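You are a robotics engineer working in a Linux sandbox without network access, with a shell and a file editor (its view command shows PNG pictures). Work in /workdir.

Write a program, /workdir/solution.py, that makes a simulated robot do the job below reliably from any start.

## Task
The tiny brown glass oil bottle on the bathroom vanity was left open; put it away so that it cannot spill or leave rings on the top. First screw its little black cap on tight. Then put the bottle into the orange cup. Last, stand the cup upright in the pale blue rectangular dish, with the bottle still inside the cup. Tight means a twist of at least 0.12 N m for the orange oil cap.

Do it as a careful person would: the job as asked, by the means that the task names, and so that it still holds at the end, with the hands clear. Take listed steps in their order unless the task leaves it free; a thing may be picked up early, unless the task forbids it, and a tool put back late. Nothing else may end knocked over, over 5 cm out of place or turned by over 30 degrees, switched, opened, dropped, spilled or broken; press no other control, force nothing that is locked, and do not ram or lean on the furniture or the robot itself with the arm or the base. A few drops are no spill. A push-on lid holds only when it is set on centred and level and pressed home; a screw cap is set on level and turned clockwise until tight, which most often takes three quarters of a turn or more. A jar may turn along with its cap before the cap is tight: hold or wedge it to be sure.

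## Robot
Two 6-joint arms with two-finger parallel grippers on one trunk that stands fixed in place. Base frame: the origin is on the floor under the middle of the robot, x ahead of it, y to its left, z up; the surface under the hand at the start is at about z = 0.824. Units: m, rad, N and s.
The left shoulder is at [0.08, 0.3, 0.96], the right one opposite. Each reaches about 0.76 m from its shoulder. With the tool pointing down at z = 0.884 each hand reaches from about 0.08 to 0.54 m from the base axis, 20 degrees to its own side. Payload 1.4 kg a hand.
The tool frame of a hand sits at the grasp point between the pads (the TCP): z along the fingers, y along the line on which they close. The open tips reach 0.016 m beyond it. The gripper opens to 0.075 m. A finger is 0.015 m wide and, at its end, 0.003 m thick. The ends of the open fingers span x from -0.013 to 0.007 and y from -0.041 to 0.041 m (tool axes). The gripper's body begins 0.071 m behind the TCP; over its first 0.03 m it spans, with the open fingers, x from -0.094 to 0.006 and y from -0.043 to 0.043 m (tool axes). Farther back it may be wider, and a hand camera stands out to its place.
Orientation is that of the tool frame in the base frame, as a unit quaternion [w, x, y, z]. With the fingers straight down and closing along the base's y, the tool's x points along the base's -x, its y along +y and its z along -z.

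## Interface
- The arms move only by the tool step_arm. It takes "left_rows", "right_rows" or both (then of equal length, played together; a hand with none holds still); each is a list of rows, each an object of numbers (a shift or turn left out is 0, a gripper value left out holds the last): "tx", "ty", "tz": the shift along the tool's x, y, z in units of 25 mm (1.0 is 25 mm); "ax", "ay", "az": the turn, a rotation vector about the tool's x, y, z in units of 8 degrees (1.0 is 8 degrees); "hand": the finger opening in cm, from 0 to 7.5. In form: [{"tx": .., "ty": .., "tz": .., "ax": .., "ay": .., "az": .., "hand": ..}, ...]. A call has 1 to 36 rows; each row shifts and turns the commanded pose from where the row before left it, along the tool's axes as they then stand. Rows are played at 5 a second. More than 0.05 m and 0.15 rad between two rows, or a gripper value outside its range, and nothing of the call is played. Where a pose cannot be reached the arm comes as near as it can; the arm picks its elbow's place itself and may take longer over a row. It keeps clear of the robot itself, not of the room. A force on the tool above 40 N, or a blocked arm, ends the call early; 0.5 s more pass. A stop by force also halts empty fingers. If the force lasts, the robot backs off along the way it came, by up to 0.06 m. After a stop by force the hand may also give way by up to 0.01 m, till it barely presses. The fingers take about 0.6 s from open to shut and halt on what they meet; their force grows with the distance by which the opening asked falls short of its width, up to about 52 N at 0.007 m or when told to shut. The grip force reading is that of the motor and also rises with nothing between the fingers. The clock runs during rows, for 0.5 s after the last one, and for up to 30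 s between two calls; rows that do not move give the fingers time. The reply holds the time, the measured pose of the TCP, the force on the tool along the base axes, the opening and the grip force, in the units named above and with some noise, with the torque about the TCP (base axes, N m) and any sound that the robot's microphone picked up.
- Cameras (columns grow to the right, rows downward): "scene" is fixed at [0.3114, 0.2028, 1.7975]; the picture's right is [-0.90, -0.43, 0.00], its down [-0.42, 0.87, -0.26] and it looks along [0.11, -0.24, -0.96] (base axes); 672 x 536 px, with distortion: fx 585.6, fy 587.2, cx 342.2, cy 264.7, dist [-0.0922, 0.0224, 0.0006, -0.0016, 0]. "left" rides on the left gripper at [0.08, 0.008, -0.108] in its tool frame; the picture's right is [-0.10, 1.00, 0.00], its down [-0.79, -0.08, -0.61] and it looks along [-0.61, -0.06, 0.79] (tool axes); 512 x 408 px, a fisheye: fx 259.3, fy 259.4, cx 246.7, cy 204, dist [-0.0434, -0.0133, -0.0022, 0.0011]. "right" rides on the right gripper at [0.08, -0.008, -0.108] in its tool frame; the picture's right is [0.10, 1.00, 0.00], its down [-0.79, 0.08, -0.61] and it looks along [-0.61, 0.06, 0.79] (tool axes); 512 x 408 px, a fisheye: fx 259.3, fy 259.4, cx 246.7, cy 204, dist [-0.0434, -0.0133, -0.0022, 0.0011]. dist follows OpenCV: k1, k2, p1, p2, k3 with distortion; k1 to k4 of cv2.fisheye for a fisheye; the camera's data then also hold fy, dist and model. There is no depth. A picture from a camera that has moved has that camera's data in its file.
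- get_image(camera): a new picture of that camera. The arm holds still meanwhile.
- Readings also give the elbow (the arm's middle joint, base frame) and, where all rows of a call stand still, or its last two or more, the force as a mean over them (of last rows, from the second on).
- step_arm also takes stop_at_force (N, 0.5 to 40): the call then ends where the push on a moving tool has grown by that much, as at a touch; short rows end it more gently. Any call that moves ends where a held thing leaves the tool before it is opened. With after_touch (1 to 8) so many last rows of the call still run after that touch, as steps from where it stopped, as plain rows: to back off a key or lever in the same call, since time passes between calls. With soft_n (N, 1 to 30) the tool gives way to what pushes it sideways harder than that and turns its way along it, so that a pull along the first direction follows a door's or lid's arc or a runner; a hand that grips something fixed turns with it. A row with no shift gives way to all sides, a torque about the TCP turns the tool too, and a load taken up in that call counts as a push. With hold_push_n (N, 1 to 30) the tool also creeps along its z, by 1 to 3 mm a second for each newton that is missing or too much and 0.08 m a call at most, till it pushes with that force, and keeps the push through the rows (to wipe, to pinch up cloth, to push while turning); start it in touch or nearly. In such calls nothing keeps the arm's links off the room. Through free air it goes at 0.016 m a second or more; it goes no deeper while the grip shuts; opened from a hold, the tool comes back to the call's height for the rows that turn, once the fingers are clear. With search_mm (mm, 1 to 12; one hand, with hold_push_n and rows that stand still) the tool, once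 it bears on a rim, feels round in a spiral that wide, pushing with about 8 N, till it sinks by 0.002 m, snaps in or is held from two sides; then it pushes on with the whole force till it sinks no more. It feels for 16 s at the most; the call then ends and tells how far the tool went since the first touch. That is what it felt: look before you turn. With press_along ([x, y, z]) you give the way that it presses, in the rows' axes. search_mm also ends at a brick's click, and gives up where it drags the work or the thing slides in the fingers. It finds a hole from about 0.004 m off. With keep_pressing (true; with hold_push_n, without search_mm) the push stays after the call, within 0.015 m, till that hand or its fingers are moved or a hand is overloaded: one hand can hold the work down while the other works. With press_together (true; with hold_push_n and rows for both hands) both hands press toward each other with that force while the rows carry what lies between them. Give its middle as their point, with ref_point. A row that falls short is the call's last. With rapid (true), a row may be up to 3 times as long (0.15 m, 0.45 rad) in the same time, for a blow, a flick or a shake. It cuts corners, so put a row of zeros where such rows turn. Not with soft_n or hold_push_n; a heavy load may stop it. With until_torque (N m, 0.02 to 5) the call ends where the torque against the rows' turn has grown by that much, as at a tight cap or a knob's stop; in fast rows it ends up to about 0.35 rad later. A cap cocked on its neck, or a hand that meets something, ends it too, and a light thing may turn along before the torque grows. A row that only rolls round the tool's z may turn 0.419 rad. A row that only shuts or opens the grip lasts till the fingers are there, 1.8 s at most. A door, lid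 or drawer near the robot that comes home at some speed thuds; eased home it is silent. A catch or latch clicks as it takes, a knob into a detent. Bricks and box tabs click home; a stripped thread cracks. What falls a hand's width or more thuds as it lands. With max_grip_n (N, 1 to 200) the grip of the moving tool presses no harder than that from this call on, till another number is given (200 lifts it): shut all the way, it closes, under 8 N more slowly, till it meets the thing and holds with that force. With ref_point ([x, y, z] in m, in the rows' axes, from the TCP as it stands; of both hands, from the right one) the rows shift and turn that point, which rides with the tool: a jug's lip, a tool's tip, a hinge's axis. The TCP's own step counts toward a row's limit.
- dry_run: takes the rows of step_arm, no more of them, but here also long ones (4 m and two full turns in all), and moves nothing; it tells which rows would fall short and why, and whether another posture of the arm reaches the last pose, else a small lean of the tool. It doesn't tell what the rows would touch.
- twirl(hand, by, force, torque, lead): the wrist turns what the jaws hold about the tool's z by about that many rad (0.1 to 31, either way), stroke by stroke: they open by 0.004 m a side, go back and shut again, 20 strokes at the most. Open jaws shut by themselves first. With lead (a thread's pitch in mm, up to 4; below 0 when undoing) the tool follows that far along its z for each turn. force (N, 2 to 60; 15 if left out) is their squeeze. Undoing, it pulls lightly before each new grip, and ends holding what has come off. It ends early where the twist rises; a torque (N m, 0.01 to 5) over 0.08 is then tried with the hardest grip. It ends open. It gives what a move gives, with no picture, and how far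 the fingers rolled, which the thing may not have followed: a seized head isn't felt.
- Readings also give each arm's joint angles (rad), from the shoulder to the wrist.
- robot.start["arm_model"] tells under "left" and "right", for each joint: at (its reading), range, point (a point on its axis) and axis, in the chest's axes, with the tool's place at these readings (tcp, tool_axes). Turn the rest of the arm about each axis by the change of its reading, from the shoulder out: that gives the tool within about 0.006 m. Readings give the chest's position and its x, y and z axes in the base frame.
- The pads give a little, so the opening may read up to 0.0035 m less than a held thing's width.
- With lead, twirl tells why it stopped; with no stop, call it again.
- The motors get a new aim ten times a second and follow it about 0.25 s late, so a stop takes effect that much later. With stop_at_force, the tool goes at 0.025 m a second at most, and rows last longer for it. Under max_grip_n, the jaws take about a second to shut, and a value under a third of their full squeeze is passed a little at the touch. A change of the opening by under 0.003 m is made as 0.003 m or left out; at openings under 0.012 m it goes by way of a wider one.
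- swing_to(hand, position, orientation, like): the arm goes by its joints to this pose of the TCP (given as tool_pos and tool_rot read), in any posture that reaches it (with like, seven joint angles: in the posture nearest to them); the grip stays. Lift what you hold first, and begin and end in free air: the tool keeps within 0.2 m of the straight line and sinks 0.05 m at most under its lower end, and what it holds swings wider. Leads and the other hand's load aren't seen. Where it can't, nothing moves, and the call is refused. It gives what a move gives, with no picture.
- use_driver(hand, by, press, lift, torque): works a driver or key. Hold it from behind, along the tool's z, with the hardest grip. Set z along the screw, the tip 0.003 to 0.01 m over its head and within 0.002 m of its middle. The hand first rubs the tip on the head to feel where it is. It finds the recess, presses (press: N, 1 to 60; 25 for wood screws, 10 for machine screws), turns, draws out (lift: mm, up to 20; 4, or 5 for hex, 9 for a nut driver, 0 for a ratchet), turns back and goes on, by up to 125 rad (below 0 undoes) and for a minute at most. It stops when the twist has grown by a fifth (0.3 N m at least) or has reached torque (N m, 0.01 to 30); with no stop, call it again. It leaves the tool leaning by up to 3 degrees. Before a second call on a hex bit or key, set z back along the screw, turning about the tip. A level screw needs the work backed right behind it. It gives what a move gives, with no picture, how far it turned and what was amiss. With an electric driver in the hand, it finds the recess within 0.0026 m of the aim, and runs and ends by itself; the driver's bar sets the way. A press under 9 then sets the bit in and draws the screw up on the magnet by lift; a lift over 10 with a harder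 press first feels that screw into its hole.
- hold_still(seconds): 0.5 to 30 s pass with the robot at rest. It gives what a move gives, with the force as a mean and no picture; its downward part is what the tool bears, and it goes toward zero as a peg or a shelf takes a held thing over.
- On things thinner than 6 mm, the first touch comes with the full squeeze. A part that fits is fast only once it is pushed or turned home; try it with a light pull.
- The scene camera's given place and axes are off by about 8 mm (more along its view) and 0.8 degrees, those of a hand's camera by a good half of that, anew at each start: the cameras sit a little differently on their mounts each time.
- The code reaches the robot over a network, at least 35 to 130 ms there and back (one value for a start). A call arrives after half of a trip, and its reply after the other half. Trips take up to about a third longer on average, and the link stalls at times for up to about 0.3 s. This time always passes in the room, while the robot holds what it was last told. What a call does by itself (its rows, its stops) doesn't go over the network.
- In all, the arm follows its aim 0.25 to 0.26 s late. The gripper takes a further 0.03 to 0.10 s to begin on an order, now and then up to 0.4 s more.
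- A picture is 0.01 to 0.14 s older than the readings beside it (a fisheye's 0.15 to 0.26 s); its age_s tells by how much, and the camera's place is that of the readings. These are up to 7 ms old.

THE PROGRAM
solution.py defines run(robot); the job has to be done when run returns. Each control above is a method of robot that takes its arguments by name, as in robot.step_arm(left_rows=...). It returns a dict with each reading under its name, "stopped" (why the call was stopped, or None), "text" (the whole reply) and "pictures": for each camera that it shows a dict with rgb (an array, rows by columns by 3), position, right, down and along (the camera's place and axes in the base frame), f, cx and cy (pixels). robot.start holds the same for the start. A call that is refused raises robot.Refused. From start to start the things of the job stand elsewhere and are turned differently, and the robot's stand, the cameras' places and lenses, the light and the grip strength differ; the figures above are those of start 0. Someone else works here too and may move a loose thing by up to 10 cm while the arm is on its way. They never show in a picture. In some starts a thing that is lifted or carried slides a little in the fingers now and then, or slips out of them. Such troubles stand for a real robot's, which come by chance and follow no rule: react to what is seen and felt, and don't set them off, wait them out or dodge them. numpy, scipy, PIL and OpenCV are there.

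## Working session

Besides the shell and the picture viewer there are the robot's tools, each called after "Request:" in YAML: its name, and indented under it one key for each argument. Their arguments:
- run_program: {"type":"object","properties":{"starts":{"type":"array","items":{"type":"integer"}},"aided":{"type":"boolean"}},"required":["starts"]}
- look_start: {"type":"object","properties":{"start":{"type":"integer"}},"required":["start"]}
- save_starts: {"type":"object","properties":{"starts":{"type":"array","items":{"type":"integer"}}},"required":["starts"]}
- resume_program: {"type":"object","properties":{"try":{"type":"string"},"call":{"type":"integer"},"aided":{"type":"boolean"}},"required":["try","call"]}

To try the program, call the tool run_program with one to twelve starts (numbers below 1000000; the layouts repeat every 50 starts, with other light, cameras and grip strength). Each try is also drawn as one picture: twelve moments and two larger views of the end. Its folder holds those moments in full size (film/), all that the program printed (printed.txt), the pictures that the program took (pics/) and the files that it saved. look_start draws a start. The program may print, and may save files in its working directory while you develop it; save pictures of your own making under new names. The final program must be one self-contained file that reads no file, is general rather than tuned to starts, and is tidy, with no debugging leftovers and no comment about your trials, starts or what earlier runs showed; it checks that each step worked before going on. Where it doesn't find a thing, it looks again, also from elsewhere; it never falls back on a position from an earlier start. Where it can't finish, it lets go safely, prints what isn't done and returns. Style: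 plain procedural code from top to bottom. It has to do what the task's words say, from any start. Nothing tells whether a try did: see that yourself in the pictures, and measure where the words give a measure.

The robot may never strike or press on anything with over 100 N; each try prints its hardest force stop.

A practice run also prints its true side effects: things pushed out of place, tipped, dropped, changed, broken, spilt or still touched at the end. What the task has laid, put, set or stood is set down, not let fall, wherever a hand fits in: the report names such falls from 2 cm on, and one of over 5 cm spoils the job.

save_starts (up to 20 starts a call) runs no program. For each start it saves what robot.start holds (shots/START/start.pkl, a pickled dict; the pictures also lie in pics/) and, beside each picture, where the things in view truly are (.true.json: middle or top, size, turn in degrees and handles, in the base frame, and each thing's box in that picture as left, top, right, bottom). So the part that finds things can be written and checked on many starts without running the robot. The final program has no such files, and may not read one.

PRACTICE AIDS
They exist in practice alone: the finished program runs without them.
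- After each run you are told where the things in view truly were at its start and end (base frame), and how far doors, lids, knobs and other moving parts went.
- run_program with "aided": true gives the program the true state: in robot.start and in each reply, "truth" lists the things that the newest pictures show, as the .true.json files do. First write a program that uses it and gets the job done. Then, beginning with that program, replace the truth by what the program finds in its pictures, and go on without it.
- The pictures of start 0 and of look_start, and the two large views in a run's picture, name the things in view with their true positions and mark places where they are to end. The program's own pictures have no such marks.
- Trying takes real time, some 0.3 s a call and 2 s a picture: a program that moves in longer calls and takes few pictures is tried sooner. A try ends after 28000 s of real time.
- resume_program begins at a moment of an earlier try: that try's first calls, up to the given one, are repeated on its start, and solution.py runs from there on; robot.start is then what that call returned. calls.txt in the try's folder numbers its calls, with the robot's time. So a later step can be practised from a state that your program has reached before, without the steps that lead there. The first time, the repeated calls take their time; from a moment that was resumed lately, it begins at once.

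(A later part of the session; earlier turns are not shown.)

```bash
cd /workdir && cat src/f_cap.py src/g_run.py
```

```text
# ---------------------------------------------------------------- capping the bottle
# The right hand holds the bottle low and nearly level, with its camera hanging off the vanity's edge.
# The left hand works above it, from the side.

LEAN = 16 * DEG


def turning_range(place, holder, tilts, first):
    """The longest run of azimuths, clockwise from first, at which the left hand can have the cap on the neck."""
    runs = [[]]
    for azimuth in azimuth_of(holder[0]) + np.arange(first, -136, -7.5) * DEG:
        if all(room_for("left", GRIPS["top"], place, azimuth, tilt, [UP * 0.035], ["cap"], holder) > 0.006 for tilt in tilts):
            runs[-1].append(azimuth)
        else:
            runs.append([])
    return max(runs, key=len)[:9]


def plan_turning(place, holder, cap_tilt):
    """The azimuths and lean for setting the cap on, and the tilt and azimuths of the strokes that tighten it, or None."""
    for lean in (LEAN, -LEAN) if cap_tilt < 42 * DEG else (-LEAN,):
        setting = turning_range(place, holder, [cap_tilt, cap_tilt + lean], -90)
        if len(setting) > 1:
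            for tilt in np.array([20, 25, 30, 40]) * DEG:
                stroke = turning_range(place, holder, [tilt], -45)
                if len(stroke) > 4:
                    return {"setting": setting[:4], "lean": lean, "tilt": tilt, "stroke": stroke}
    return None


def plan_hold(place, cap_tilt, least_room):
    """The azimuth and tilt at which the right hand holds a bottle at this place, and the plan of turning, or None."""
    body = GRIPS["body"]
    for tilts in ((88, 85), (81,)):
        for azimuth in bearing(S["vanity"][1][:, 0]) + np.arange(75, 24, -5) * DEG:
            tilt = next((tilt for tilt in np.array(tilts) * DEG
                         if room_for("right", body, place, azimuth, tilt, way_in(body, azimuth)) > least_room), None)
            turning = tilt and plan_turning(place, (grip_pose(body, place, azimuth, tilt), body["width"]), cap_tilt)
            if turning:
                return azimuth, tilt, turning
    return None


def place_to_hold(cap_tilt):
    """The nearest place along the front at which the bottle can be held, also if it ends a little off, or None."""
    misses = np.array([[0, 0, 0], [5, 5, 0], [5, -5, 0]]) * MM @ S["vanity"][1].T
    for depth in (0.035, 0.026, 0.02):
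        for place, gap in front_places("bottle", [depth]):
            if gap > 0.02 and all(plan_hold(place + miss, cap_tilt, 0.01) for miss in misses):
                return place
    return None


def hold_bottle(cap_tilt):
    """Has the right hand hold the bottle, after bringing that to the front if need be."""
    plan = plan_hold(place_of("bottle"), cap_tilt, 0.009)
    if not plan:
        goal = place_to_hold(cap_tilt)
        if goal is None:
            move_cup("cup")
            raise Trouble("there was no room to hold the bottle")
        shift_thing(GRIPS["waist"], goal, WAIST_TILTS)
        plan = plan_hold(place_of("bottle"), cap_tilt, 0.007)
    if not plan:
        raise Trouble("the bottle cannot be held where it stands")
    azimuth, tilt, turning = plan
    grasp("right", GRIPS["body"], azimuth, tilt)
    look("right")
    holder = grip_pose(GRIPS["body"], place_of("bottle"), azimuth, tilt), opening("right")
    S["turning"] = plan_turning(place_of("bottle"), holder, cap_tilt) or turning


def cap_from_neck(azimuth):
    """Where the cap's mouth is from the top of the neck: ahead along azimuth, aside and up."""
    return (place_of("cap") - apply(thing_pose("bottle"), UP * NECK_TOP)) @ turn(UP * azimuth)


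def over_neck(azimuth, offset, lean=0.0):
    """The left hand's pose that has the cap's mouth at this offset from the top of the neck, leaning so far back."""
    bottle = thing_pose("bottle")
    axis = unit(bottle[1][:, 2] - heading(azimuth) * np.tan(lean))
    return bringing("cap", apply(bottle, UP * NECK_TOP) + turn(UP * azimuth) @ offset, azimuth, axis)


def feel_rim(azimuth, way):
    """Brings the cap over the neck and touches the neck's rim with its edge. Gives the height of that touch."""
    behind = np.array([-5.5 * way, 0, 0])
    travel("left", over_neck(azimuth, behind + UP * 0.035), 0.11, step=0.018)
    check_load("left")
    settle("left", over_neck(azimuth, behind + UP * 0.022), 2 * MM, 2)
    check_load("left")
    settle("left", over_neck(azimuth, behind + UP * 0.01), 1.5 * MM, 2)
    ease_to("left", over_neck(azimuth, behind), 2.5)
    if cap_from_neck(azimuth)[2] < -7 * MM:
        raise Trouble("the cap does not meet the neck")
    return cap_from_neck(azimuth)[2]


def comes_off(azimuth, rim):
    """Lifts the cap lightly from the neck. If the thread has taken it, it is pressed down again."""
    ease_to("left", over_neck(azimuth, np.r_[cap_from_neck(azimuth)[:2], rim + 0.011]))
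    if cap_from_neck(azimuth)[2] > rim + 0.003:
        return True
    ease_to("left", over_neck(azimuth, np.r_[cap_from_neck(azimuth)[:2], rim - 0.003]), 3.0)
    return False


def hook_on(azimuth, lean, aside, rim):
    """Draws the leaning cap over the neck until its low edge catches, and rights it. Tells whether it has dropped on."""
    way, caught = np.sign(lean) * MM, rim - 2.7 * MM
    settle("left", over_neck(azimuth, [-4.5 * way, aside, rim + 0.006], lean), 1.2 * MM, 3)
    for forward in range(-3, 19, 3):
        ease_to("left", over_neck(azimuth, [forward * way, aside, rim - 0.002], lean), 2.0)
        ahead, _, up = cap_from_neck(azimuth)
        if up < caught or ahead / way > 8:
            break
    for left_over in (lean, lean / 2):
        ease_to("left", over_neck(azimuth, [ahead - 2.5 * way, aside, rim - 0.003], left_over), 3.0)
    if not holds("left", GRIPS["cap"]):
        raise Trouble("the cap has slipped out")
    return rim - 9 * MM < cap_from_neck(azimuth)[2] < caught


def seat_cap(azimuth, lean):
    rim, asides = feel_rim(azimuth, np.sign(lean) * MM), [0, 2 * MM, -2 * MM]
    while comes_off(azimuth, rim):
        if not asides:
            raise Trouble("the cap does not go over the neck")
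        if hook_on(azimuth, lean, asides.pop(0), rim):
            break


def twist_cap(angle, limit):
    """Turns the cap clockwise while pressing it down, then opens the fingers. Tells whether the twist rose to limit."""
    start, (foot, axes) = tool_pose("left"), thing_pose("bottle")
    aims = [shifted(as_read("left", turned_about(start, foot, -axes[:, 2] * part)), -UP * 0.003)
            for part in np.linspace(0, angle, 5)[1:]]
    stop = command("left", aims, swing=0.05, until_torque=limit)
    twist = (S["now"]["left_ft_torque"][2] - S["now"]["right_ft_torque"][2]) / 2
    stopped = "torque" in (stop or "") or twist > 0.24
    S["turned"] += 0 if stopped else azimuth_of(start) - azimuth_of(tool_pose("left"))
    set_fingers("left", GRIPS["top"]["open"])
    return stopped


def put_cap_on():
    locate("cup", "bottle", "cap")
    if not plan_carry(["left"], GRIPS["cap"], None, 0.11, CAP_TILTS):
        move_cup("cup")
        locate("cup", "bottle", "cap")
    plan = plan_carry(["left"], GRIPS["cap"], None, 0.11, CAP_TILTS)
    if not plan:
        raise Trouble("the cap is out of reach")
    _, tilt, azimuth = plan
    hold_bottle(tilt)
    grasp("left", GRIPS["cap"], azimuth, tilt)
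    raise_to("left", 0.02)
    check_load("left")
    setting = S["turning"]["setting"]
    seat_cap(setting[0], S["turning"]["lean"])
    S["turned"] = 0.0
    twist_cap(setting[0] - setting[-1], 0.15)
    del S["grip"]["left"]
    S["holder"]["cap"] = None
    S["known"].discard("cap")
    S["shape"]["bottle"] = SHAPES["bottle"][:1] + [SHAPES["cap"][0] + UP * CAP_SEAT]
    S["done"].add("cap on")


def grip_cap():
    """Takes the open left hand round to the start of a stroke and shuts it on the cap."""
    top, tilt, azimuths = GRIPS["top"], S["turning"]["tilt"], S["turning"]["stroke"]
    point, present = apply(thing_pose("bottle"), UP * top["height"]), azimuth_of(tool_pose("left"))
    way = [tool_at(point, leaning(azimuth, tilt), top["depth"]) for azimuth in azimuths[::-1]
           if azimuth > present - 4 * DEG or azimuth == azimuths[0]]
    go("left", *way, swing=0.14)
    settle("left", way[-1])
    set_fingers("left", 0, top["force"])
    if opening("left") < 0.0135:
        set_fingers("left", top["open"])
        S["done"].discard("cap on")
        S["shape"]["bottle"] = SHAPES["bottle"]
        S["loose"].add("cap")
        raise Trouble("the cap is not on the neck")
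    if not (holds("left", top) and holds("right", GRIPS["body"])):
        raise Trouble("the fingers did not close on the cap")


def tighten_cap():
    """Turns the cap stroke by stroke until three strokes in a row meet its stop."""
    top = GRIPS["top"]
    if "right" not in S["grip"]:
        locate("cup", "bottle")
        hold_bottle(30 * DEG)
        set_fingers("left", top["open"])
        pose = grip_pose(top, place_of("bottle"), S["turning"]["stroke"][-1], S["turning"]["tilt"])
        travel("left", shifted(pose, UP * 0.035))
        look("left")
        go("left", grip_pose(top, place_of("bottle"), azimuth_of(pose), tilt_of(pose)), step=0.005)
    stops = 0
    for _ in range(24):
        grip_cap()
        stopped = twist_cap(np.ptp(S["turning"]["stroke"]), 0.25 if stops else 0.15)
        stops = stops + 1 if stopped and S["turned"] > 120 * DEG else 0
        if stops == 3:
            break
    else:
        raise Trouble("the cap does not run down its thread to the stop")
    S["done"].add("cap tight")
    go("left", shifted(tool_pose("left"), UP * 0.04), step=0.008)
    park("left")
    release("right")


# ---------------------------------------------------------------- putting it away

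def room_in_cup(pose, width):
    """How near the fingers, at this pose and opening, come to the cup's wall from inside."""
    edges = hand_model(round(width / MM))["edges"]
    v = apply(pose, edges[edges[:, 2] > -0.06]) - place_of("cup")
    wall = CUP_MOUTH - 0.066 * np.maximum(height("cup") - v[:, 2], 0)
    return least_gap(np.c_[wall - np.hypot(v[:, 0], v[:, 1]), v[:, 2] - height("cup")])


def place_in_cup(azimuth):
    """The place on the cup's floor that leaves the most room for the fingers that hold the bottle."""
    places = [place_of("cup") + UP * CUP_FLOOR + heading(azimuth) * ahead * MM for ahead in range(9)]
    return max(places, key=lambda place: room_in_cup(bringing("bottle", place, azimuth), GRIPS["top"]["open"]))


def bottle_shows_in_cup(view):
    """Whether something dark stands within the cup's rim, in a picture from above."""
    rim = place_of("cup") + lathe([(0.8 * CUP_MOUTH / MM, height("cup") / MM)])
    colours = view["colour"][paint(view, camera_pose(view), [rim]) > 0]
    wall = np.average(colours.max(1), weights=likeness("cup", colours) + 1e-6)
    return np.percentile(colours.max(1), 5) < 0.55 * wall


def check_cup():
    """Finds the cup and makes sure that the bottle is in it."""
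    locate("cup")
    if not any(bottle_shows_in_cup(take_view("scene")) for _ in range(2)):
        S["done"].discard("bottle in cup")
        S["loose"].add("bottle")
        raise Trouble("the bottle is not in the cup")


def see_swing(hand):
    """Sees how far the bottle has swung down about the line between the pads."""
    come_to_rest(hand)
    view, start, tool = take_view(hand), local_pose("bottle"), tool_pose(hand)
    clear, pivot = clear_pixels(view, "bottle"), UP * S["grip"][hand]["depth"]
    way = np.sign(np.cross(start[1][:, 2], UP @ tool[1])[1])
    poses, scores = [turned_about(start, pivot, [0, way * angle, 0]) for angle in np.arange(0, 91, 3) * DEG], []
    for pose in poses:
        camera = compose(inverse(compose(tool, pose)), camera_pose(view))
        points, ways, trust = outline_of(view, "bottle", camera)
        scores.append(outline_score(view, "bottle", *pixels_and_normals(view, camera, points, ways), trust, clear))
    foot, S["axes"]["bottle"] = poses[np.argmax(scores)]
    S["x"][S["slot"]["bottle"]] = np.r_[foot, 0, 0, 0]
    allow_sliding("bottle", 2 * MM, 10 * DEG)
    study(view)


def plan_swivel():
    """A hand that can lift the lying bottle's cap in an arc over its foot; its azimuth, and its places and tilts."""
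    grip, (foot, axes) = GRIPS["swivel"], thing_pose("bottle")
    edge, cap = foot - UP * radius("bottle"), apply((foot, axes), UP * grip["height"])
    arc = [turned_about((cap, axes), edge, np.cross(axes[:, 2], UP) * angle)[0] + UP * (0.004 * angle - grip["height"])
           for angle in np.linspace(0, np.pi / 2, 7)]
    for way, first, last in ((1, 25, 25), (-1, 40, 70), (1, 15, 15), (1, 35, 25), (-1, 50, 70), (-1, 30, 65), (1, 45, 35)):
        azimuth, stages = bearing(way * axes[:, 2]), list(zip(arc, np.linspace(first, last, 7) * DEG))
        for hand in HANDS:
            if all(room_for(hand, grip, place, azimuth, tilt, way_in(grip, azimuth) if i == 0 else []) > 0.005
                   for i, (place, tilt) in enumerate(stages)):
                return hand, azimuth, stages
    raise Trouble("the bottle lies out of reach")


def stand_bottle_up():
    """Lifts the lying bottle by its cap, so lightly that it swings down between the pads, and stands it on the top."""
    grip = GRIPS["swivel"]
    hand, azimuth, stages = plan_swivel()
    grasp(hand, grip, azimuth, stages[0][1])
    miss = place_for(grip) - stages[0][0]
    go(hand, *[grip_pose(grip, place + miss, azimuth, tilt) for place, tilt in stages[1:]], step=0.006, swing=0.06)
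    ease(hand, 0 * UP)
    set_fingers(hand, 0, GRIPS["top"]["force"])
    see_swing(hand)
    other = HANDS[hand == "left"]
    view_from(other, place_of("bottle") + UP * 0.02, 0, 45, 0.24)
    park(other)
    set_down(hand, [])
    look(hand)
    locate("cup", "bottle")
    if lean_of("bottle") > 30 * DEG:
        raise Trouble("the bottle does not stand")


def bring_bottle_into_cup():
    lift = height("cup") + 0.015
    if not plan_carry(HANDS, GRIPS["top"], place_of("cup") + UP * CUP_FLOOR, lift, TOP_TILTS, ["cup"]):
        move_cup("bottle")
    hand = pick_up(HANDS, GRIPS["top"], place_of("cup") + UP * CUP_FLOOR, lift, TOP_TILTS, ["cup"])
    beside = place_of("cup") + unit(place_of("bottle") - place_of("cup")) * 0.08
    if flat_distance(place_of("bottle"), place_of("cup")) > 0.11 and azimuth_for(hand, beside, LOW) is not None:
        carry(hand, beside, LOW)
    for _ in range(3):
        carry(hand, place_of("cup"), lift, ["cup"])
        look("scene")
        seen, moved = look(hand)
        if "cup" in seen and flat_distance(place_of("bottle"), place_of("cup")) < 0.012:
            break
    else:
        raise Trouble("the cup is not under the bottle")
    azimuth = azimuth_of(tool_pose(hand))
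    settle(hand, bringing("bottle", place_of("cup") + UP * (lift - 0.005), azimuth), 2 * MM, 2)
    for level in (0.06, 0.03):
        pose = bringing("bottle", place_in_cup(azimuth) + UP * level, azimuth)
        go(hand, pose, step=0.005)
        settle(hand, pose, 2 * MM, 2)
    lower(hand, place_in_cup(azimuth))
    release(hand, TOP + CUP_FLOOR)


def put_bottle_in_cup():
    locate("cup")
    if not bottle_shows_in_cup(take_view("scene")):
        locate("bottle")
        if lean_of("bottle") > 30 * DEG:
            stand_bottle_up()
        bring_bottle_into_cup()
    S["known"].discard("bottle")
    S["loose"].discard("bottle")
    S["done"].add("bottle in cup")


def cup_is_in_dish():
    return np.all(np.abs(apply(inverse(S["dish"]), place_of("cup")))[:2] < DISH[:2] - 0.028)


def put_cup_in_dish():
    cup, lift = GRIPS["cup"], DISH[2] + 0.016
    check_cup()
    if not S["dish"]:
        raise Trouble("the dish is not to be seen")
    if cup_is_in_dish():
        S["done"].add("cup in dish")
        return
    halfway = next(place for place, gap in sorted(front_places("cup", [0.05]), key=lambda entry: flat_distance(entry[0], S["dish"][0]))
                   if gap > 0.03 and apply(inverse(S["vanity"]), place)[1] > 0.14)
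    if not plan_carry(HANDS, cup, S["dish"][0] + UP * DISH_FLOOR, lift, CUP_TILTS):
        shift_thing(cup, halfway, CUP_TILTS)
    hand = pick_up(HANDS, cup, S["dish"][0] + UP * DISH_FLOOR, lift, CUP_TILTS)
    far = flat_distance(place_of("cup"), S["dish"][0]) > flat_distance(halfway, S["dish"][0]) + 0.03
    if far and azimuth_for(hand, halfway, LOW) is not None:
        carry(hand, halfway, LOW)
    for _ in range(3):
        look("scene")
        if flat_distance(place_of("cup"), S["dish"][0]) < 0.015:
            break
        carry(hand, S["dish"][0] + UP * DISH_FLOOR, lift, ["dish"])
    else:
        raise Trouble("the dish is not under the cup")
    lower(hand, S["dish"][0] + UP * DISH_FLOOR)
    release(hand, TOP + DISH_FLOOR)
    check_cup()
    if not cup_is_in_dish():
        raise Trouble("the cup is not in the dish")
    S["done"].add("cup in dish")


# ---------------------------------------------------------------- the job

def let_go(hand):
    """Sets down what the hand holds, and takes the hand out of the way."""
    grip = S["grip"].get(hand)
    if grip:
        come_to_rest(hand)
        home = S["taken_from"][grip["thing"]]
        if holds(hand, grip) and (grip is GRIPS["body"] or np.linalg.norm(place_of(grip["thing"]) - home) < 0.008):
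            release(hand)
        elif holds(hand, grip):
            set_down(hand, [home])
        else:
            del S["grip"][hand]
            S["holder"][grip["thing"]] = None
            S["known"].discard(grip["thing"])
            S["loose"].add(grip["thing"])
    if tool_pose(hand)[0][2] < TOP + 0.11:
        set_fingers(hand, max(opening(hand), grip["open"] if grip else 0.03))
        command(hand, [shifted(read_pose(hand), UP * 0.05)], step=0.008)
    park(hand)


def clear_hands():
    for hand in HANDS * 2:
        try:
            let_go(hand)
        except (Trouble, S["robot"].Refused) as trouble:
            print("trouble while letting go:", trouble)


STEPS = {"things found": survey, "cap on": put_cap_on, "cap tight": tighten_cap,
         "bottle in cup": put_bottle_in_cup, "cup in dish": put_cup_in_dish}


def run(robot):
    begin(robot)
    for _ in range(10):
        try:
            if S["grip"]:
                raise Trouble("a hand has not been able to let go")
            for result, step in STEPS.items():
                if result not in S["done"]:
                    step()
            print("done: the capped bottle stands in the cup, and the cup in the dish")
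            return
        except (Trouble, robot.Refused) as trouble:
            print("trouble:", trouble)
            clear_hands()
    print("not done:", ", ".join(result for result in STEPS if result not in S["done"]))
```

```bash
cd /workdir && cat src/c_move.py src/d_look.py
```

```text
# ---------------------------------------------------------------- moving

class Trouble(Exception):
    """A step did not go as planned."""


def take_reply(reply):
    S["now"] = reply
    for hand in HANDS:
        S["read"][hand] = read_pose(hand)
        note_posture(hand)
    return reply


def play(hand, rows, **options):
    """Plays these rows. Tells why they ended early, if they did."""
    for i in range(0, len(rows), 36):
        reply = take_reply(S["robot"].step_arm(**{hand + "_rows": rows[i:i + 36]}, **options))
        if reply["stopped"] or "out of reach" in reply["text"]:
            S["aim"][hand] = read_pose(hand)
            return reply["stopped"] or "out of reach"
    return None


def command(hand, aims, step=0.025, swing=0.12, **options):
    """Leads the commanded pose through these aims, by so much a row at the most."""
    rows, start = [], S["aim"][hand]
    for aim in aims:
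        d = difference(aim, start)
        n = int(max(np.linalg.norm(d[:3]) / step, np.linalg.norm(d[3:]) / swing)) + 1
        for i in range(n):
            R = between(start, aim, i / n)[1]
            numbers = np.r_[d[:3] @ R / 0.025, d[3:] @ R / (8 * DEG)] / n
            rows.append(dict(zip(("tx", "ty", "tz", "ax", "ay", "az"), map(float, numbers))))
        start = aim
    S["aim"][hand] = start
    return play(hand, rows, **options)


def go(hand, *poses, **options):
    """Moves the tool through these true poses."""
    stop = command(hand, [as_read(hand, pose) for pose in poses], **options)
    if stop:
        raise Trouble(f"the {hand} hand was stopped on its way ({stop})")


TREMOR = np.array([16, 28, -28, 28, 28, 14]) * 1e-3
STIFFNESS = np.array([80.0, 80.0, 80.0, 10.0, 10.0, 10.0])


def joint_effects(hand):
    """How the tool shifts and turns with each joint."""
    tool, points, axes = chain(hand, read_joints(hand))
    return np.vstack([np.cross(axes, tool[0] - points).T, axes.T])


def ease(hand, shift, twist=0 * UP):
    """Shifts and turns the command with a fading tremor, which frees the joints from their friction."""
    tremor, rows = joint_effects(hand) @ TREMOR, np.clip(np.linalg.norm(twist) / 0.025, 5, 12)
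    start, aims = S["aim"][hand], []
    for i in range(1, 15):
        d = np.r_[shift, twist] * min(1, i / rows) + tremor * (1 - i / 14) * (-1) ** i
        aims.append((start[0] + d[:3], turn(d[3:]) @ start[1]))
    stop = command(hand, aims, step=0.048, swing=0.148)
    S["stance"][hand]["side"] = np.zeros(6)
    if stop:
        raise Trouble(f"the {hand} hand was stopped ({stop})")


def ease_to(hand, pose, press=0.0):
    """Eases the tool toward this true pose, at which it is to press down with so many newtons."""
    S["stance"][hand]["side"], J = np.zeros(6), joint_effects(hand)
    error = difference(as_read(hand, pose), S["aim"][hand]) - press * J @ (J[2] / STIFFNESS)
    ease(hand, error[:3], error[3:])


def settle(hand, pose, within=1.2 * MM, tries=4):
    """Eases the tool on through free air until it truly is at this pose."""
    pushed = np.zeros(3)
    for _ in range(tries):
        error = difference(pose, tool_pose(hand))
        if np.linalg.norm(error[:3] * [1, 1, 0.6]) < within and np.linalg.norm(error[3:]) < 1.2 * DEG:
            break
        ease_to(hand, pose)
        pushed += S["aim"][hand][0] - read_pose(hand)[0]
        if np.linalg.norm(pushed) > 0.022:
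            raise Trouble(f"the {hand} hand is held up by something")
        S["aim"][hand] = between(S["aim"][hand], read_pose(hand), 0.7)


def come_to_rest(hand):
    for _ in range(5):
        before = read_joints(hand)
        play(hand, [{}])
        if np.abs(read_joints(hand) - before).max() < 0.004:
            break


def set_fingers(hand, width, force=None):
    options = {} if force is None else {"max_grip_n": force}
    play(hand, [{"hand": float(np.clip(width, 0, 0.075) * 100)}, {}, {}], **options)


# ---------------------------------------------------------------- keeping clear

def spread_over(part, spacing):
    """A lattice of points through a part that has eight corners."""
    block = part.reshape(2, 2, 2, 3)
    for axis in range(3):
        low, high = block.take([0], axis), block.take([1], axis)
        steps = np.linspace(0, 1, int(np.linalg.norm(high - low, axis=-1).max() / spacing) + 2)
        block = np.concatenate([low + (high - low) * t for t in steps], axis)
    return block


@functools.lru_cache
def hand_model(width_mm):
    """Points that fill the hand at this opening, points along its edges and its parts' faces, in tool axes."""
    parts, edges = hand_shape(width_mm * MM), []
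    for part in parts:
        block = spread_over(part, 0.005)
        ends = sum((i == 0) | (i == i.max()) for i in np.indices(block.shape[:3]))
        edges.append(block[ends > 1])
    return {"fill": np.vstack([spread_over(part, 0.012).reshape(-1, 3) for part in parts]), "edges": np.vstack(edges),
            "faces": np.array([ConvexHull(part).equations for part in parts])}


def least_gap(beyond):
    """The least distance to a convex body, given how far each point lies beyond each of its faces."""
    return (np.linalg.norm(np.maximum(beyond, 0), axis=1) + np.minimum(beyond.max(1), 0)).min()


def gaps_to_things(points, ignore=()):
    """How near these points come to the cap, the bottle, the cup and the dish."""
    gaps = np.ones(4)
    for i, name in enumerate(SHAPES):
        if name in S["known"] and name not in ignore:
            v = points - place_of(name)
            gaps[i] = least_gap(np.c_[np.hypot(v[:, 0], v[:, 1]) - radius(name), v[:, 2] - height(name)])
    if S["dish"] and "dish" not in ignore:
        gaps[3] = least_gap(np.abs(apply(inverse(S["dish"]), points)) - DISH)
    return gaps


def gap_between_hands(first, second):
    """The distance between two hands, each given by its pose and opening."""
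    gaps = [0.05]
    for (pose, width), (other, other_width) in ((first, second), (second, first)):
        points = apply(compose(inverse(other), pose), hand_model(round(width / MM))["edges"])
        points = points[(np.abs(points - [0, 0, -0.09]) < [0.14, 0.1, 0.14]).all(1)]
        if len(points):
            faces = hand_model(round(other_width / MM))["faces"]
            gaps.append((faces[..., :3] @ points.T + faces[..., 3:]).max(1).min())
    return min(gaps)


def clearances(hand, pose, width, ignore=(), partner=None):
    """How near the hand, at this pose and opening, and its load come to the things, the vanity and the other hand."""
    fill, other = hand_model(round(width / MM))["fill"], HANDS[hand == "left"]
    held = [name for name in S["holder"] if S["holder"][name] == hand]
    load = [apply(local_pose(name), S["shape"][name][0][::2]) for name in held]
    behind_tips = apply(compose(inverse(S["vanity"]), pose), fill[fill[:, 2] < -0.02])
    return np.r_[gaps_to_things(apply(pose, np.vstack([fill, *load])), [*ignore, *held]),
                 least_gap(behind_tips * [-1, -1, 1]),
                 gap_between_hands((pose, width), partner or (tool_pose(other), opening(other)))]


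MARGINS = np.array([16, 22, 22, 12, 12, 18]) * MM


def passable(hand, path, care):
    """Whether the hand can follow this path and keep its distance; near the ends it may stay as close as it is there."""
    width = opening(hand)
    ends = [(pose, clearances(hand, pose, width) - 2 * MM) for pose in (path[0], path[-1])]
    if not all(reachable(hand, pose) for pose in path[1:-1]):
        return False
    for a, b in zip(path, path[1:]):
        d = difference(b, a)
        n = int(max(np.linalg.norm(d[:3]) / 0.015, np.linalg.norm(d[3:]) / 0.12)) + 1
        for i in range(1, n + 1):
            pose, needed, nearest = between(a, b, i / n), care * MARGINS, 1.0
            for end, gaps in ends:
                away = np.linalg.norm(difference(pose, end) * [1, 1, 0, 0.12, 0.12, 0.12])
                needed = np.minimum(needed, gaps + 0.2 * care * max(0, away - 0.05))
                nearest = min(nearest, away + abs(pose[0][2] - end[0][2]))
            if np.any(clearances(hand, pose, width) < needed) or i % 2 and nearest > 0.02 and not reachable(hand, pose):
                return False
    return True


def parked(hand):
    side = 1 if hand == "left" else -1
    return np.array([0.29 + 0.04 * side, 0.29 * side, TOP + 0.16]), leaning(-side * 10 * DEG, 20 * DEG)


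def plain_paths(hand, start, goal, least):
    """Ways that go up, across and down, the low ones first."""
    aside = parked(hand)[0], leaning(azimuth_of(parked(hand)), tilt_of(start))
    paths = []
    for via in ([], [aside if hand in S["grip"] else parked(hand)]):
        for level in [least] + [level for level in (0.07, 0.1, 0.13, 0.16, 0.2) if level > least]:
            over_start, over_goal = ([shifted(pose, UP * (TOP + level - pose[0][2]))] if pose[0][2] < TOP + level - 3 * MM else []
                                     for pose in (start, goal))
            paths.append([start, *over_start, *via, *over_goal, goal])
    return paths


def detours(start, goal):
    """Ways through two poses picked by chance, ever farther off the straight line."""
    chance = np.random.default_rng(0)
    return [[start, *[shifted(between(start, goal, t), chance.uniform([-1, -1, 0], [0.5, 1, 1.2]) * reach)
                      for t in (chance.uniform(0, 0.3), chance.uniform(0.6, 1))], goal]
            for reach in np.linspace(0.04, 0.16, 120)]


def travel(hand, goal, least=0.0, **options):
    """Moves the hand to goal by a free way, if it can with its TCP at least so high over the top in between."""
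    start = tool_pose(hand)
    plain, others = plain_paths(hand, start, goal, least), detours(start, goal)
    for paths, care in ((plain, 1.0), (plain, 0.7), (others, 0.8), (plain + others, 0.4)):
        for path in paths:
            if passable(hand, path, care):
                return go(hand, *path[1:], **options)
    raise Trouble(f"the {hand} hand has no free way")


# ---------------------------------------------------------------- looking

def look(camera):
    """Corrects the belief by a new picture and seeks what is missing.

    Gives the things that it shows in their places, and those that it shows to have been moved.
    """
    if camera in HANDS:
        come_to_rest(camera)
    view = take_view(camera)
    found, moved = study(view), set()
    for name in ("cup", "bottle", "cap"):
        if name in S["loose"] and not found.get(name) and (name in found or name not in S["known"]):
            old = place_of(name) if name in S["known"] else None
            S["known"].discard(name)
            pose = find_thing(view, name, old) if name != "cap" or "bottle" in S["known"] else None
            if pose and (old is None or flat_distance(pose[0], old) > 4 * MM):
                if pose[1][2, 2] > 0.5:
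                    stand_at(name, pose[0], 0.03)
                else:
                    lay_at(name, pose)
                found[name] = refine(view, name)
                moved.add(name)
            elif old is not None:
                S["known"].add(name)
    if camera == "scene" and find_dish(view):
        moved.add("dish")
    return {name for name in found if found[name]}, moved


def refine(view, name):
    """Fits one newly found thing to the picture."""
    x, P, fits = fit_outlines(view, [name], {name: slopes(lambda x: seen_from(view, name, x))})
    if fits[name][0] < LEAST_FIT[name]:
        S["known"].discard(name)
        return False
    S["x"], S["P"] = x, (P + P.T) / 2
    return True


def view_from(hand, target, swing, tilt, distance):
    """Looks at a point with a hand's camera, from so far round from the line to the shoulder."""
    axes = leaning(bearing(target - shoulder(hand)) + swing * DEG, tilt * DEG)
    sight = axes @ turn([0, -0.4, 0]) @ UP
    for extra in (0, 0.03, 0.06, 0.1):
        pose = target - sight * (distance + extra) - axes @ S["mount"][hand][0], axes
        if reachable(hand, pose) and clearances(hand, pose, opening(hand)).min() > 0.035 and pose[0][2] > TOP + 0.08:
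            travel(hand, pose)
            return look(hand)[0]
    return set()


def park(hand):
    if np.linalg.norm(tool_pose(hand)[0] - parked(hand)[0]) > 0.02:
        travel(hand, parked(hand))


def locate(*names):
    """Makes sure that these things are found, looking from above and then along the top with the hands."""
    free = [hand for hand in HANDS if hand not in S["holder"].values()]
    for hand in free:
        park(hand)
    S["known"] -= S["loose"].intersection(names) - look("scene")[0]
    for hand, along, swing, tilt in [("left", 0.45, 0, 25), ("left", 0.2, 0, 25), ("right", 0.12, 0, 20),
                                     ("left", 0.45, -25, 45), ("left", 0.25, 25, 45), ("right", 0.25, -20, 45)]:
        if hand in free and not S["known"].issuperset(names):
            view_from(hand, apply(S["vanity"], np.array([0.06, along, 0.02])), swing, tilt, 0.28)
            park(hand)
    for name in names:
        if name not in S["known"]:
            raise Trouble(f"the {name} is not to be seen on the top")


def survey():
    """Finds the things and looks at them from several sides, which also shows how far the arms are off."""
    for hand in HANDS:
        go(hand, shifted(tool_pose(hand), UP * max(0, TOP + 0.15 - tool_pose(hand)[0][2])), parked(hand))
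    find_vanity(take_view("scene"))
    locate("cup", "bottle")
    for hand, views in (("left", [("cup", 0, 25, 0.25), ("bottle", -8, 20, 0.24), ("cup", -15, 50, 0.24)]),
                        ("right", [("bottle", 0, 15, 0.22), ("bottle", -20, 40, 0.24), ("bottle", 8, 45, 0.2)])):
        for name, swing, tilt, distance in views:
            if name in S["known"]:
                view_from(hand, place_of(name) + UP * 0.03, swing, tilt, distance)
        park(hand)
    view = take_view("scene")
    find_vanity(view)
    S["dish"] = None
    find_dish(view)
    S["done"].add("things found")
```

```bash
cd /workdir && cat src/b_see.py
```

```text
# ---------------------------------------------------------------- cameras

def stated_pose(picture):
    axes = np.array([picture["right"], picture["down"], picture["along"]]).T
    return np.array(picture["position"]), Rotation.from_matrix(axes).as_matrix()


def camera_pose(view, x=None):
    name = view["camera"]
    v = value(("camera", name), x)
    pose = compose(tool_pose(name, x), S["mount"][name]) if name in HANDS else stated_pose(view)
    return compose(pose, (v[:3], turn(v[3:])))


def bend(angle, k):
    a2 = angle * angle
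    return angle * (1 + a2 * (k[0] + a2 * (k[1] + a2 * (k[2] + a2 * k[3]))))


def project(view, camera, points):
    """Pixels of points given in the frame in which the camera has this pose."""
    v, k = (points - camera[0]) @ camera[1], view["dist"]
    if view["model"] == "fisheye":
        r = np.hypot(v[..., 0], v[..., 1]) + 1e-12
        scale = bend(np.minimum(np.arctan2(r, v[..., 2]), 1.7), k) / r
        u, w = v[..., 0] * scale, v[..., 1] * scale
    else:
        depth = np.maximum(v[..., 2], 0.02)
        a, b = v[..., 0] / depth, v[..., 1] / depth
        r2 = np.minimum(a * a + b * b, 1.5)
        scale = 1 + r2 * (k[0] + r2 * (k[1] + r2 * k[4]))
        u = a * scale + 2 * k[2] * a * b + k[3] * (r2 + 2 * a * a)
        w = b * scale + k[2] * (r2 + 2 * b * b) + 2 * k[3] * a * b
    return np.stack([view["f"] * u + view["cx"], view["fy"] * w + view["cy"]], -1)


def fisheye_rays(view):
    """The line of sight of each pixel, in the camera's axes."""
    if view["camera"] not in S["rays"]:
        rows, columns = np.indices(view["lit"].shape)
        u, w = (columns - view["cx"]) / view["f"], (rows - view["cy"]) / view["fy"]
        r, angles = np.hypot(u, w) + 1e-9, np.linspace(0, 1.5, 100)
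        angle = np.interp(r, bend(angles, view["dist"]), angles)
        S["rays"][view["camera"]] = np.stack([u / r * np.sin(angle), w / r * np.sin(angle), np.cos(angle)], -1)
    return S["rays"][view["camera"]]


def take_view(camera):
    """A new picture, with its colours set against those of the vanity's top."""
    view = dict(S["robot"].get_image(camera=camera)["pictures"][camera], camera=camera)
    if camera in HANDS:
        S["read"][camera] = compose(stated_pose(view), inverse(S["mount"][camera]))
    view["raw"] = np.asarray(view["rgb"], np.float32)
    view["lit"] = cv2.erode((cv2.blur(view["raw"].max(2), (5, 5)) > 4).astype(np.uint8), np.ones((7, 7), np.uint8),
                            borderType=cv2.BORDER_CONSTANT, borderValue=0) > 0
    if camera not in S["white"]:
        S["white"][camera] = top_colour(view)
    view["colour"] = cv2.GaussianBlur(view["raw"], (0, 0), 0.6) / S["white"][camera]
    return view


def top_colour(view):
    """The tint of the bright, warm pixels, which are mostly the vanity's top."""
    pixels = cv2.blur(view["raw"], (5, 5))[::3, ::3].reshape(-1, 3)
    pixels = pixels[(pixels.max(1) < 250) & (pixels[:, 0] > 1.04 * pixels[:, 2])]
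    level = pixels.mean(1)
    colour = np.median(pixels[level > np.percentile(level, 80)], axis=0)
    return colour / colour.mean()


def sample(image, pixels):
    at = [pixels[..., 1], pixels[..., 0]]
    if image.ndim == 2:
        return map_coordinates(image, at, order=0)
    return np.stack([map_coordinates(image[..., c], at, order=1, mode="nearest") for c in range(3)], -1)


def ramp(v, low, high):
    return np.clip((v - low) / (high - low), 0, 1)


def likeness(name, colour):
    """How much a colour looks like that of this thing, from 0 to 1."""
    logs = np.log(colour + 10)
    red, yellow, level = logs[..., 0] - logs[..., 1], logs[..., 1] - logs[..., 2], colour.max(-1)
    if name == "cup":
        return ramp(red, 0.15, 0.3) * ramp(yellow, 0.2, 0.4) * ramp(level, 35, 65)
    if name == "dish":
        return ramp(-red, 0.03, 0.08) * ramp(-red - yellow, 0.08, 0.16) * ramp(level, 30, 60)
    if name == "bottle":
        return ramp(-level, -150, -110) * ramp(red, -0.1, 0.05)
    return ramp(-level, -180, -140) * ramp(-red, -0.35, -0.15)


def contrast(name, inside, outside):
    """How much these colours on either side of an edge look like the outline of this thing."""
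    darker = np.log(outside.max(-1) + 10) - np.log(inside.max(-1) + 10)
    if name == "cup":
        shaded = ramp(np.log((inside[..., 0] + 10) / (inside[..., 1] + 10)), 0.1, 0.25) * ramp(darker, 0.5, 0.9)
        return np.maximum(likeness(name, inside), shaded) * (1 - likeness(name, outside))
    return likeness(name, inside) * ramp(darker, 0.15, 0.5)


# ---------------------------------------------------------------- outlines

def part_outline(corners, eye, step):
    """Points round the outline of a convex part seen from eye, and the way it runs at each."""
    forward = unit(corners.mean(0) - eye)
    across = unit(np.cross(forward, np.eye(3)[np.argmin(np.abs(forward))]))
    v = (corners - eye) @ np.array([across, np.cross(forward, across), forward]).T
    flat = v[:, :2] / np.maximum(v[:, 2:], 0.05 * np.linalg.norm(v, axis=1, keepdims=True))
    order = cv2.convexHull((flat * 1000).astype(np.float32), clockwise=False, returnPoints=False)[:, 0]
    order = np.r_[order, order[0]]
    lengths = np.arccos(np.clip((unit(v[order[1:]]) * unit(v[order[:-1]])).sum(1), -1, 1)) + 1e-9
    run = np.r_[0, np.cumsum(lengths)]
    at = np.linspace(0, run[-1], int(np.clip(run[-1] / step, 16, 240)), endpoint=False)
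    points = np.stack([np.interp(at, run, corners[order, i]) for i in range(3)], 1)
    return points, unit(np.roll(points, -1, 0) - np.roll(points, 1, 0))


def pixels_and_normals(view, camera, points, ways):
    pixels = project(view, camera, points)
    run = unit(project(view, camera, points + ways * 1e-4) - pixels)
    return pixels, np.stack([run[..., 1], -run[..., 0]], -1)


def shape_outline(view, camera, parts):
    """The outline of a shape in its own frame, in which the camera has this pose."""
    outlines = [part_outline(part, camera[0], 1.5 / view["f"]) for part in parts]
    if len(parts) > 1:
        polygons = [project(view, camera, points).astype(np.float32) for points, _ in outlines]
        for i, (points, ways) in enumerate(outlines):
            free = [all(cv2.pointPolygonTest(other, (float(u), float(v)), True) < -0.5
                        for j, other in enumerate(polygons) if j != i) for u, v in polygons[i]]
            outlines[i] = points[free], ways[free]
    return np.vstack([o[0] for o in outlines]), np.vstack([o[1] for o in outlines])


def finger_outline(hand):
    points, ways = [], []
    for side in (-1, 1):
        edge = (FINGER_EDGE + [0, opening(hand) / 2, 0]) * [1, side, 1]
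        for a, b, n in zip(edge, edge[1:], (8, 10, 3, 2, 14, 14)):
            points += [a + (b - a) * (i + 0.5) / n for i in range(n)]
            ways += [unit(b - a) * side] * n
    return np.array(points), np.array(ways)


def outline_of(view, name, camera, most=1000):
    """Points on the outline, the way it runs there and how far each can be trusted."""
    if name == "fingers":
        points, ways = finger_outline(view["camera"])
    else:
        points, ways = shape_outline(view, camera, S["shape"][name])
    holder = S["holder"].get(name)
    if holder and name != "cup" and (holder != view["camera"] or S["grip"][holder] is GRIPS["body"]):
        low, high = S["grip"][holder]["bare"]
        bare = (points[:, 2] > low) & (points[:, 2] < high)
        if bare.sum() > 4:
            points, ways = points[bare], ways[bare]
    keep = slice(None, None, max(1, len(points) // most))
    trust = np.where((points[:, 2] < LABEL_TOP) & (name == "bottle"), 0.2, 1.0)
    return points[keep], ways[keep], trust[keep]


def paint(view, camera, parts):
    mask = np.zeros(view["lit"].shape, np.uint8)
    for part in parts:
        if ((part - camera[0]) @ camera[1][:, 2]).max() > 0.01:
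            pixels = project(view, camera, part_outline(part, camera[0], 0.02)[0])
            cv2.fillPoly(mask, [np.round(np.clip(pixels, -2000, 2000)).astype(np.int32)], 1)
    return mask


def grown(mask, by):
    return cv2.dilate(mask, cv2.getStructuringElement(cv2.MORPH_ELLIPSE, (2 * by + 1, 2 * by + 1))) > 0


def covered(view, name, x):
    """The pixels where the hands hide this thing, or the vanity's edge does for a camera that hangs below it."""
    camera, mask = camera_pose(view, x), ~view["lit"]
    for hand in HANDS:
        own = hand == view["camera"]
        if own or hand != S["holder"].get(name) or name == "cup" or view["camera"] == "scene":
            parts = hand_shape(opening(hand))[:10 if own else None]
            mask = mask | grown(paint(view, compose(inverse(tool_pose(hand, x)), camera), parts), 2 if own else 4)
        if view["camera"] == "scene":
            joints = S["stance"][hand]["points"]
            block = slab([((-45, 45), (-45, 45), z) for z in (-45, 45)])
            mask = mask | (paint(view, camera, [np.vstack([a + block, b + block]) for a, b in zip(joints, joints[1:])]) > 0)
    below = TOP + 4 * MM - camera[0][2]
    if below > 0:
        eye, axes = compose(inverse(S["vanity"]), camera)
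        rays = fisheye_rays(view) @ axes.T
        crossing = eye[:2] + rays[..., :2] * below / np.maximum(rays[..., 2:], 1e-3)
        mask = mask | (rays[..., 2] < 0) | (crossing.min(-1) > -4 * MM)
    return mask


def clear_pixels(view, name, x=None):
    """Where the outline of this thing, or of the fingers, can show."""
    camera = camera_pose(view, x)
    hidden = ~view["lit"] if name == "fingers" else covered(view, name, x)
    for other in S["known"] - {name}:
        pose = thing_pose(other, x)
        if other == "cup" and name in S["known"]:
            place = thing_pose(name, x)[0]
            if flat_distance(place, camera[0]) < flat_distance(pose[0], camera[0]) - radius("cup"):
                continue
        hidden = hidden | grown(paint(view, compose(inverse(pose), camera), S["shape"][other]), 2)
    return (~hidden).astype(np.uint8)


def seen_from(view, name, x=None):
    """The camera's pose in the frame of a thing, or in that of its own tool for the fingers."""
    frame = tool_pose(view["camera"], x) if name == "fingers" else thing_pose(name, x)
    return compose(inverse(frame), camera_pose(view, x))


def pixel_slopes(view, camera, points):
    """How the pixels of these points move as the camera shifts and turns."""
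    pixels = project(view, camera, points)
    return np.stack([(project(view, (camera[0] + e[:3], turn(e[3:]) @ camera[1]), points) - pixels) / 1e-6
                     for e in np.eye(6) * 1e-6], -1)


def outline_score(view, name, pixels, normals, trust, clear, least_visible=0.3):
    """The share of the visible outline that the picture bears out."""
    gap = normals * (2.5 if name == "cup" else 1.8)
    weight = sample(clear, pixels) * trust
    fits = contrast(name, sample(view["colour"], pixels - gap), sample(view["colour"], pixels + gap))
    return (fits * weight).sum(-1) / np.maximum(weight.sum(-1), least_visible * trust.sum())


def find_edges(view, name, pixels, normals, reach):
    """How far along each normal the thing's edge lies, and how sure that is."""
    steps = np.arange(-reach - 2, reach + 2.01, 0.5)
    along = pixels[:, None] + normals[:, None] * steps[:, None]
    raw, colour = sample(view["raw"], along), sample(view["colour"], along)
    slope = np.linalg.norm(raw[:, 2:] - raw[:, :-2], axis=2)
    fits = contrast(name, colour[:, :-8], colour[:, 8:])
    best = np.argmax(slope[:, 3:-3] * fits * np.exp(-0.5 * (steps[4:-4] / reach) ** 2), axis=1)
    rows = np.arange(len(best))
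    near = best[:, None] + np.arange(7)
    peak = slope[rows, best + 3]
    weights = np.maximum(slope[rows[:, None], near] - 0.3 * peak[:, None], 0) + 1e-9
    return (weights * steps[near + 1]).sum(1) / weights.sum(1), fits[rows, best] * ramp(peak, 4, 25)


def rough_match(view, name, J, x, P):
    """Slides the outline over the picture, as far as it is in doubt, and pulls x to the best fit."""
    camera, clear = seen_from(view, name, x), clear_pixels(view, name, x)
    points, ways, trust = outline_of(view, name, camera, 60)
    pixels, normals = pixels_and_normals(view, camera, points, ways)
    moves = pixel_slopes(view, camera, points) @ J
    middle = pixels - pixels.mean(0)
    H = np.vstack([moves.mean(0), np.einsum("ij,ijk->k", middle, moves) / (middle ** 2).sum()])
    spread = np.sqrt(np.diag(H @ P @ H.T))
    size = np.sqrt((middle ** 2).sum(1).mean())
    spans = np.minimum(3.5 * spread * [1, 1, size] + [3, 3, 0], [60, 60, 0.25 * size])
    grids = [np.arange(-(span // 1.5), span // 1.5 + 1) * 1.5 for span in spans]
    tries = np.stack(np.meshgrid(*grids), -1).reshape(-1, 3) / [1, 1, size]
    scores = np.concatenate([outline_score(view, name, pixels + part[:, None, :2] + middle * part[:, None, 2:],
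                                           normals, trust, clear)
                             for part in np.array_split(tries, len(tries) // 3000 + 1)])
    scores -= 0.006 * ((tries / (spread + [1, 1, 1 / size])) ** 2).sum(1)
    if scores.max() < 0.25:
        return x, P
    gain = P @ H.T @ np.linalg.inv(H @ P @ H.T + np.diag([1.0, 1.0, 2 / size ** 2]))
    return x + gain @ tries[np.argmax(scores)], P - gain @ H @ P


def fit_outlines(view, names, J):
    """The belief that best explains the edges of these things; how well each fits, and how much of it shows."""
    x, P, n = S["x"], S["P"], len(S["x"])
    for name in names:
        x, P = rough_match(view, name, J[name], x, P)
    slack = np.tile([0.25, 0.2, 0.2] if view["camera"] in HANDS else [0.6, 1.0, 1.0], len(names))
    prior = np.diag(np.r_[np.zeros(n), slack ** -2.0])
    prior[:n, :n] = np.linalg.inv(S["P"])
    state, mean = np.r_[x, 0 * slack], np.r_[S["x"], 0 * slack]
    for reach in (4, 3, 2, 2):
        rows, offsets, weights, shares = [], [], [], []
        for i, name in enumerate(names):
            camera = seen_from(view, name, state[:n])
            points, ways, trust = outline_of(view, name, camera)
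            pixels, normals = pixels_and_normals(view, camera, points, ways)
            visible = trust * sample(clear_pixels(view, name, state[:n]), pixels)
            offset, sure = find_edges(view, name, pixels, normals, reach)
            A = np.zeros((len(points), len(state)))
            A[:, :n] = np.einsum("ij,ijk->ik", normals, pixel_slopes(view, camera, points)) @ J[name]
            A[:, n + 3 * i:n + 3 * i + 3] = np.c_[np.ones(len(points)), normals]
            rows.append(A)
            offsets.append(offset - A[:, n:] @ state[n:])
            weights.append(visible * sure ** 2 * min(0.5, 40 / len(points)) / 0.35 ** 2)
            shares.append((visible / trust.sum(), sure))
        A, offset, weight = np.vstack(rows), np.concatenate(offsets), np.concatenate(weights)
        step = np.zeros(len(state))
        for tolerance in (0.6, 0.4, 0.3, 0.3, 0.3):
            w = weight / (1 + ((offset - A @ step) / (tolerance * reach)) ** 2) ** 2
            information = prior + A.T @ (A * w[:, None])
            step = np.linalg.solve(information, A.T @ (w * offset) - prior @ (state - mean))
        state = state + step
    fits = {}
    for name, A, offset, (visible, sure) in zip(names, rows, offsets, shares):
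        good = visible * (sure > 0.3) * (np.abs(offset - A @ step) < 1.0)
        fits[name] = good.sum() / (visible.sum() + 1e-9), visible.sum()
    return state[:n], np.linalg.inv(information)[:n, :n], fits


LEAST_FIT = {"fingers": 0.3, "cup": 0.5, "bottle": 0.4, "cap": 0.55}


def share_in_view(view, name):
    camera = seen_from(view, name)
    points, _, trust = outline_of(view, name, camera)
    return np.average(sample(clear_pixels(view, name), project(view, camera, points)), weights=trust)


def study(view):
    """Corrects the belief by one picture. For each thing in view it tells whether it is where it was thought."""
    names = ["fingers"] if view["camera"] in HANDS else []
    names += [name for name in ("cup", "bottle", "cap") if name in S["known"] and share_in_view(view, name) > 0.25]
    J = {name: slopes(lambda x: seen_from(view, name, x)) for name in names}
    found = {}
    while names:
        x, P, fits = fit_outlines(view, names, J)
        worst = min(names, key=lambda name: fits[name][0] / LEAST_FIT[name] * (fits[name][1] > 0.2))
        if fits[worst][0] >= LEAST_FIT[worst] and fits[worst][1] > 0.2:
            S["x"], S["P"] = x, (P + P.T) / 2
            break
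        if fits[worst][1] > 0.2:
            found[worst] = False
        names.remove(worst)
    found.update({name: True for name in names})
    return found


# ---------------------------------------------------------------- finding things
# The vanity's frame lies on its near right corner, with x into the top and y along the front edge.

def grid(xs, ys, z=0.0):
    x, y = np.meshgrid(xs, ys, indexing="ij")
    return np.stack([x, y, np.full_like(x, z)], -1)


def best_edge(view, origin, angles, offsets, span):
    """The straight line, given by its normal's bearing and its offset, with the bright top on its far side."""
    level = np.log(view["colour"].max(-1) + 10)
    bright, best = np.percentile(level, 90), (-1, 0, 0)
    for angle in angles:
        frame = origin, turn(UP * angle)
        seen = sample(level, project(view, camera_pose(view), apply(frame, grid(offsets, span))))
        step = (seen[4:] - seen[:-4]) * (seen[:-4] > 0)
        scores = (np.sqrt(ramp(step, 0.1, 1.0)) * ramp(seen[4:], bright - 0.45, bright - 0.25)).mean(1)
        best = max(best, (scores.max(), angle, offsets[2 + np.argmax(scores)]))
    return best


def find_vanity(view):
    """Finds the two edges that face the robot: the front one, which runs off to the left, and the right one."""
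    ahead = np.array([0.5, 0, TOP])
    offsets, span = np.arange(-0.35, 0.15, 0.003), np.arange(-0.3, 0.3, 0.005)
    _, angle, _ = best_edge(view, ahead, np.arange(-80, 5, 1.5) * DEG, offsets, span)
    _, angle, offset = best_edge(view, ahead, angle + np.arange(-1.5, 1.6, 0.25) * DEG, offsets, span)
    front = ahead + heading(angle) * offset
    _, side, offset = best_edge(view, front, [angle + np.pi / 2], np.arange(-0.5, 0.1, 0.003), np.arange(-0.3, 0, 0.005))
    S["vanity"] = front + heading(side) * offset, turn(UP * angle)


def on_ledge(points):
    """Whether these points lie over the part of the top that runs round the front and right of the basin."""
    x, y, _ = np.moveaxis(apply(inverse(S["vanity"]), points), -1, 0)
    return (x > 0) & (y > 0) & (y < 0.65) & (x < np.where(y < 0.14, 0.34, 0.16))


def search(view, name, rests, near=None):
    """How well the outline of this thing fits the picture at best, and where on the top, in one of these poses of rest."""
    camera, clear = camera_pose(view), clear_pixels(view, name)
    hints = grown((likeness(name, view["colour"]) > 0.4) * clear, 12 if name == "cup" else 3)
    offsets = grid(np.arange(-14, 15, 2), np.arange(-14, 15, 2)).reshape(-1, 3) * MM @ S["vanity"][1].T
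    cells = apply(S["vanity"], grid(np.arange(0.015, 0.25, 0.03), np.arange(0.015, 0.65, 0.03))).reshape(-1, 3)
    if near is not None:
        cells = cells[np.linalg.norm(cells - near, axis=1) < 0.14]
    best = 0.0, None
    for pose in (shifted(rest, cell) for cell in cells[on_ledge(cells)] for rest in rests):
        if sample(hints, project(view, camera, apply(pose, UP * 0.7 * height(name)) + offsets)).any():
            eye = compose(inverse(pose), camera)
            points, ways, trust = outline_of(view, name, eye, 40)
            pixels, normals = pixels_and_normals(view, eye, points + (offsets @ pose[1])[:, None], ways)
            scores = outline_score(view, name, pixels, normals, trust, clear, 0.65)
            if scores.max() > best[0]:
                best = scores.max(), shifted(pose, offsets[np.argmax(scores)])
    return best


def find_thing(view, name, near):
    """The pose in which the picture shows this thing, or None. The capped bottle may also have fallen over."""
    score, pose = search(view, name, [(0 * UP, np.eye(3))], near)
    if name == "bottle" and "cap on" in S["done"] and score < 0.85:
        lying = [(UP * radius(name) - heading(angle) * 0.7 * height(name), turn(UP * angle) @ turn([0, np.pi / 2, 0]))
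                 for angle in np.arange(0, 360, 15) * DEG]
        other_score, other = search(view, name, lying, near)
        if other_score > score + 0.1:
            score, pose = other_score, other
    return pose if score > 0.6 else None


def dish_scores(view, points, angles):
    """How well a rectangle of the dish's size, at each of these points and turns, covers the blue patch."""
    pixels = project(view, camera_pose(view), points + UP * 0.8 * DISH[2])
    clear = sample(clear_pixels(view, "dish"), pixels).astype(np.float32)
    blue = (clear * likeness("dish", sample(view["colour"], pixels))).astype(np.float32)
    scores = []
    for angle in angles:
        beyond = (np.abs(grid(*[np.arange(-32, 33) * DISH_CELL] * 2) @ turn(UP * angle))[..., :2] - DISH[:2]).max(-1)
        inside = ramp(-beyond, -DISH_CELL / 2, DISH_CELL / 2)
        rim = (1 - inside) * (beyond < 12 * MM)
        visible = cv2.filter2D(clear, -1, inside / inside.sum())
        scores.append(cv2.filter2D(blue, -1, (inside - rim) / inside.sum()) + 0.5 * (1 - visible))
    return np.array(scores)


def find_dish(view):
    """Keeps the dish where it was thought while that fits the picture. Tells whether it was found elsewhere."""
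    points = apply(S["vanity"], grid(np.arange(-0.1, 0.45, DISH_CELL), np.arange(-0.1, 0.7, DISH_CELL)))
    angles = np.arange(0, np.pi, 5 * DEG)
    scores = dish_scores(view, points, angles) * on_ledge(points)
    best = np.unravel_index(np.argmax(scores), scores.shape)
    if S["dish"]:
        steps = np.arange(-36, 37) * DISH_CELL
        if dish_scores(view, apply(S["dish"], grid(steps, steps)), [0])[0, 35:38, 35:38].max() > scores[best] - 0.05:
            return False
    if scores[best] < 0.6:
        return False
    S["dish"] = points[best[1:]], S["vanity"][1] @ turn(UP * angles[best[0]])
    return True
```

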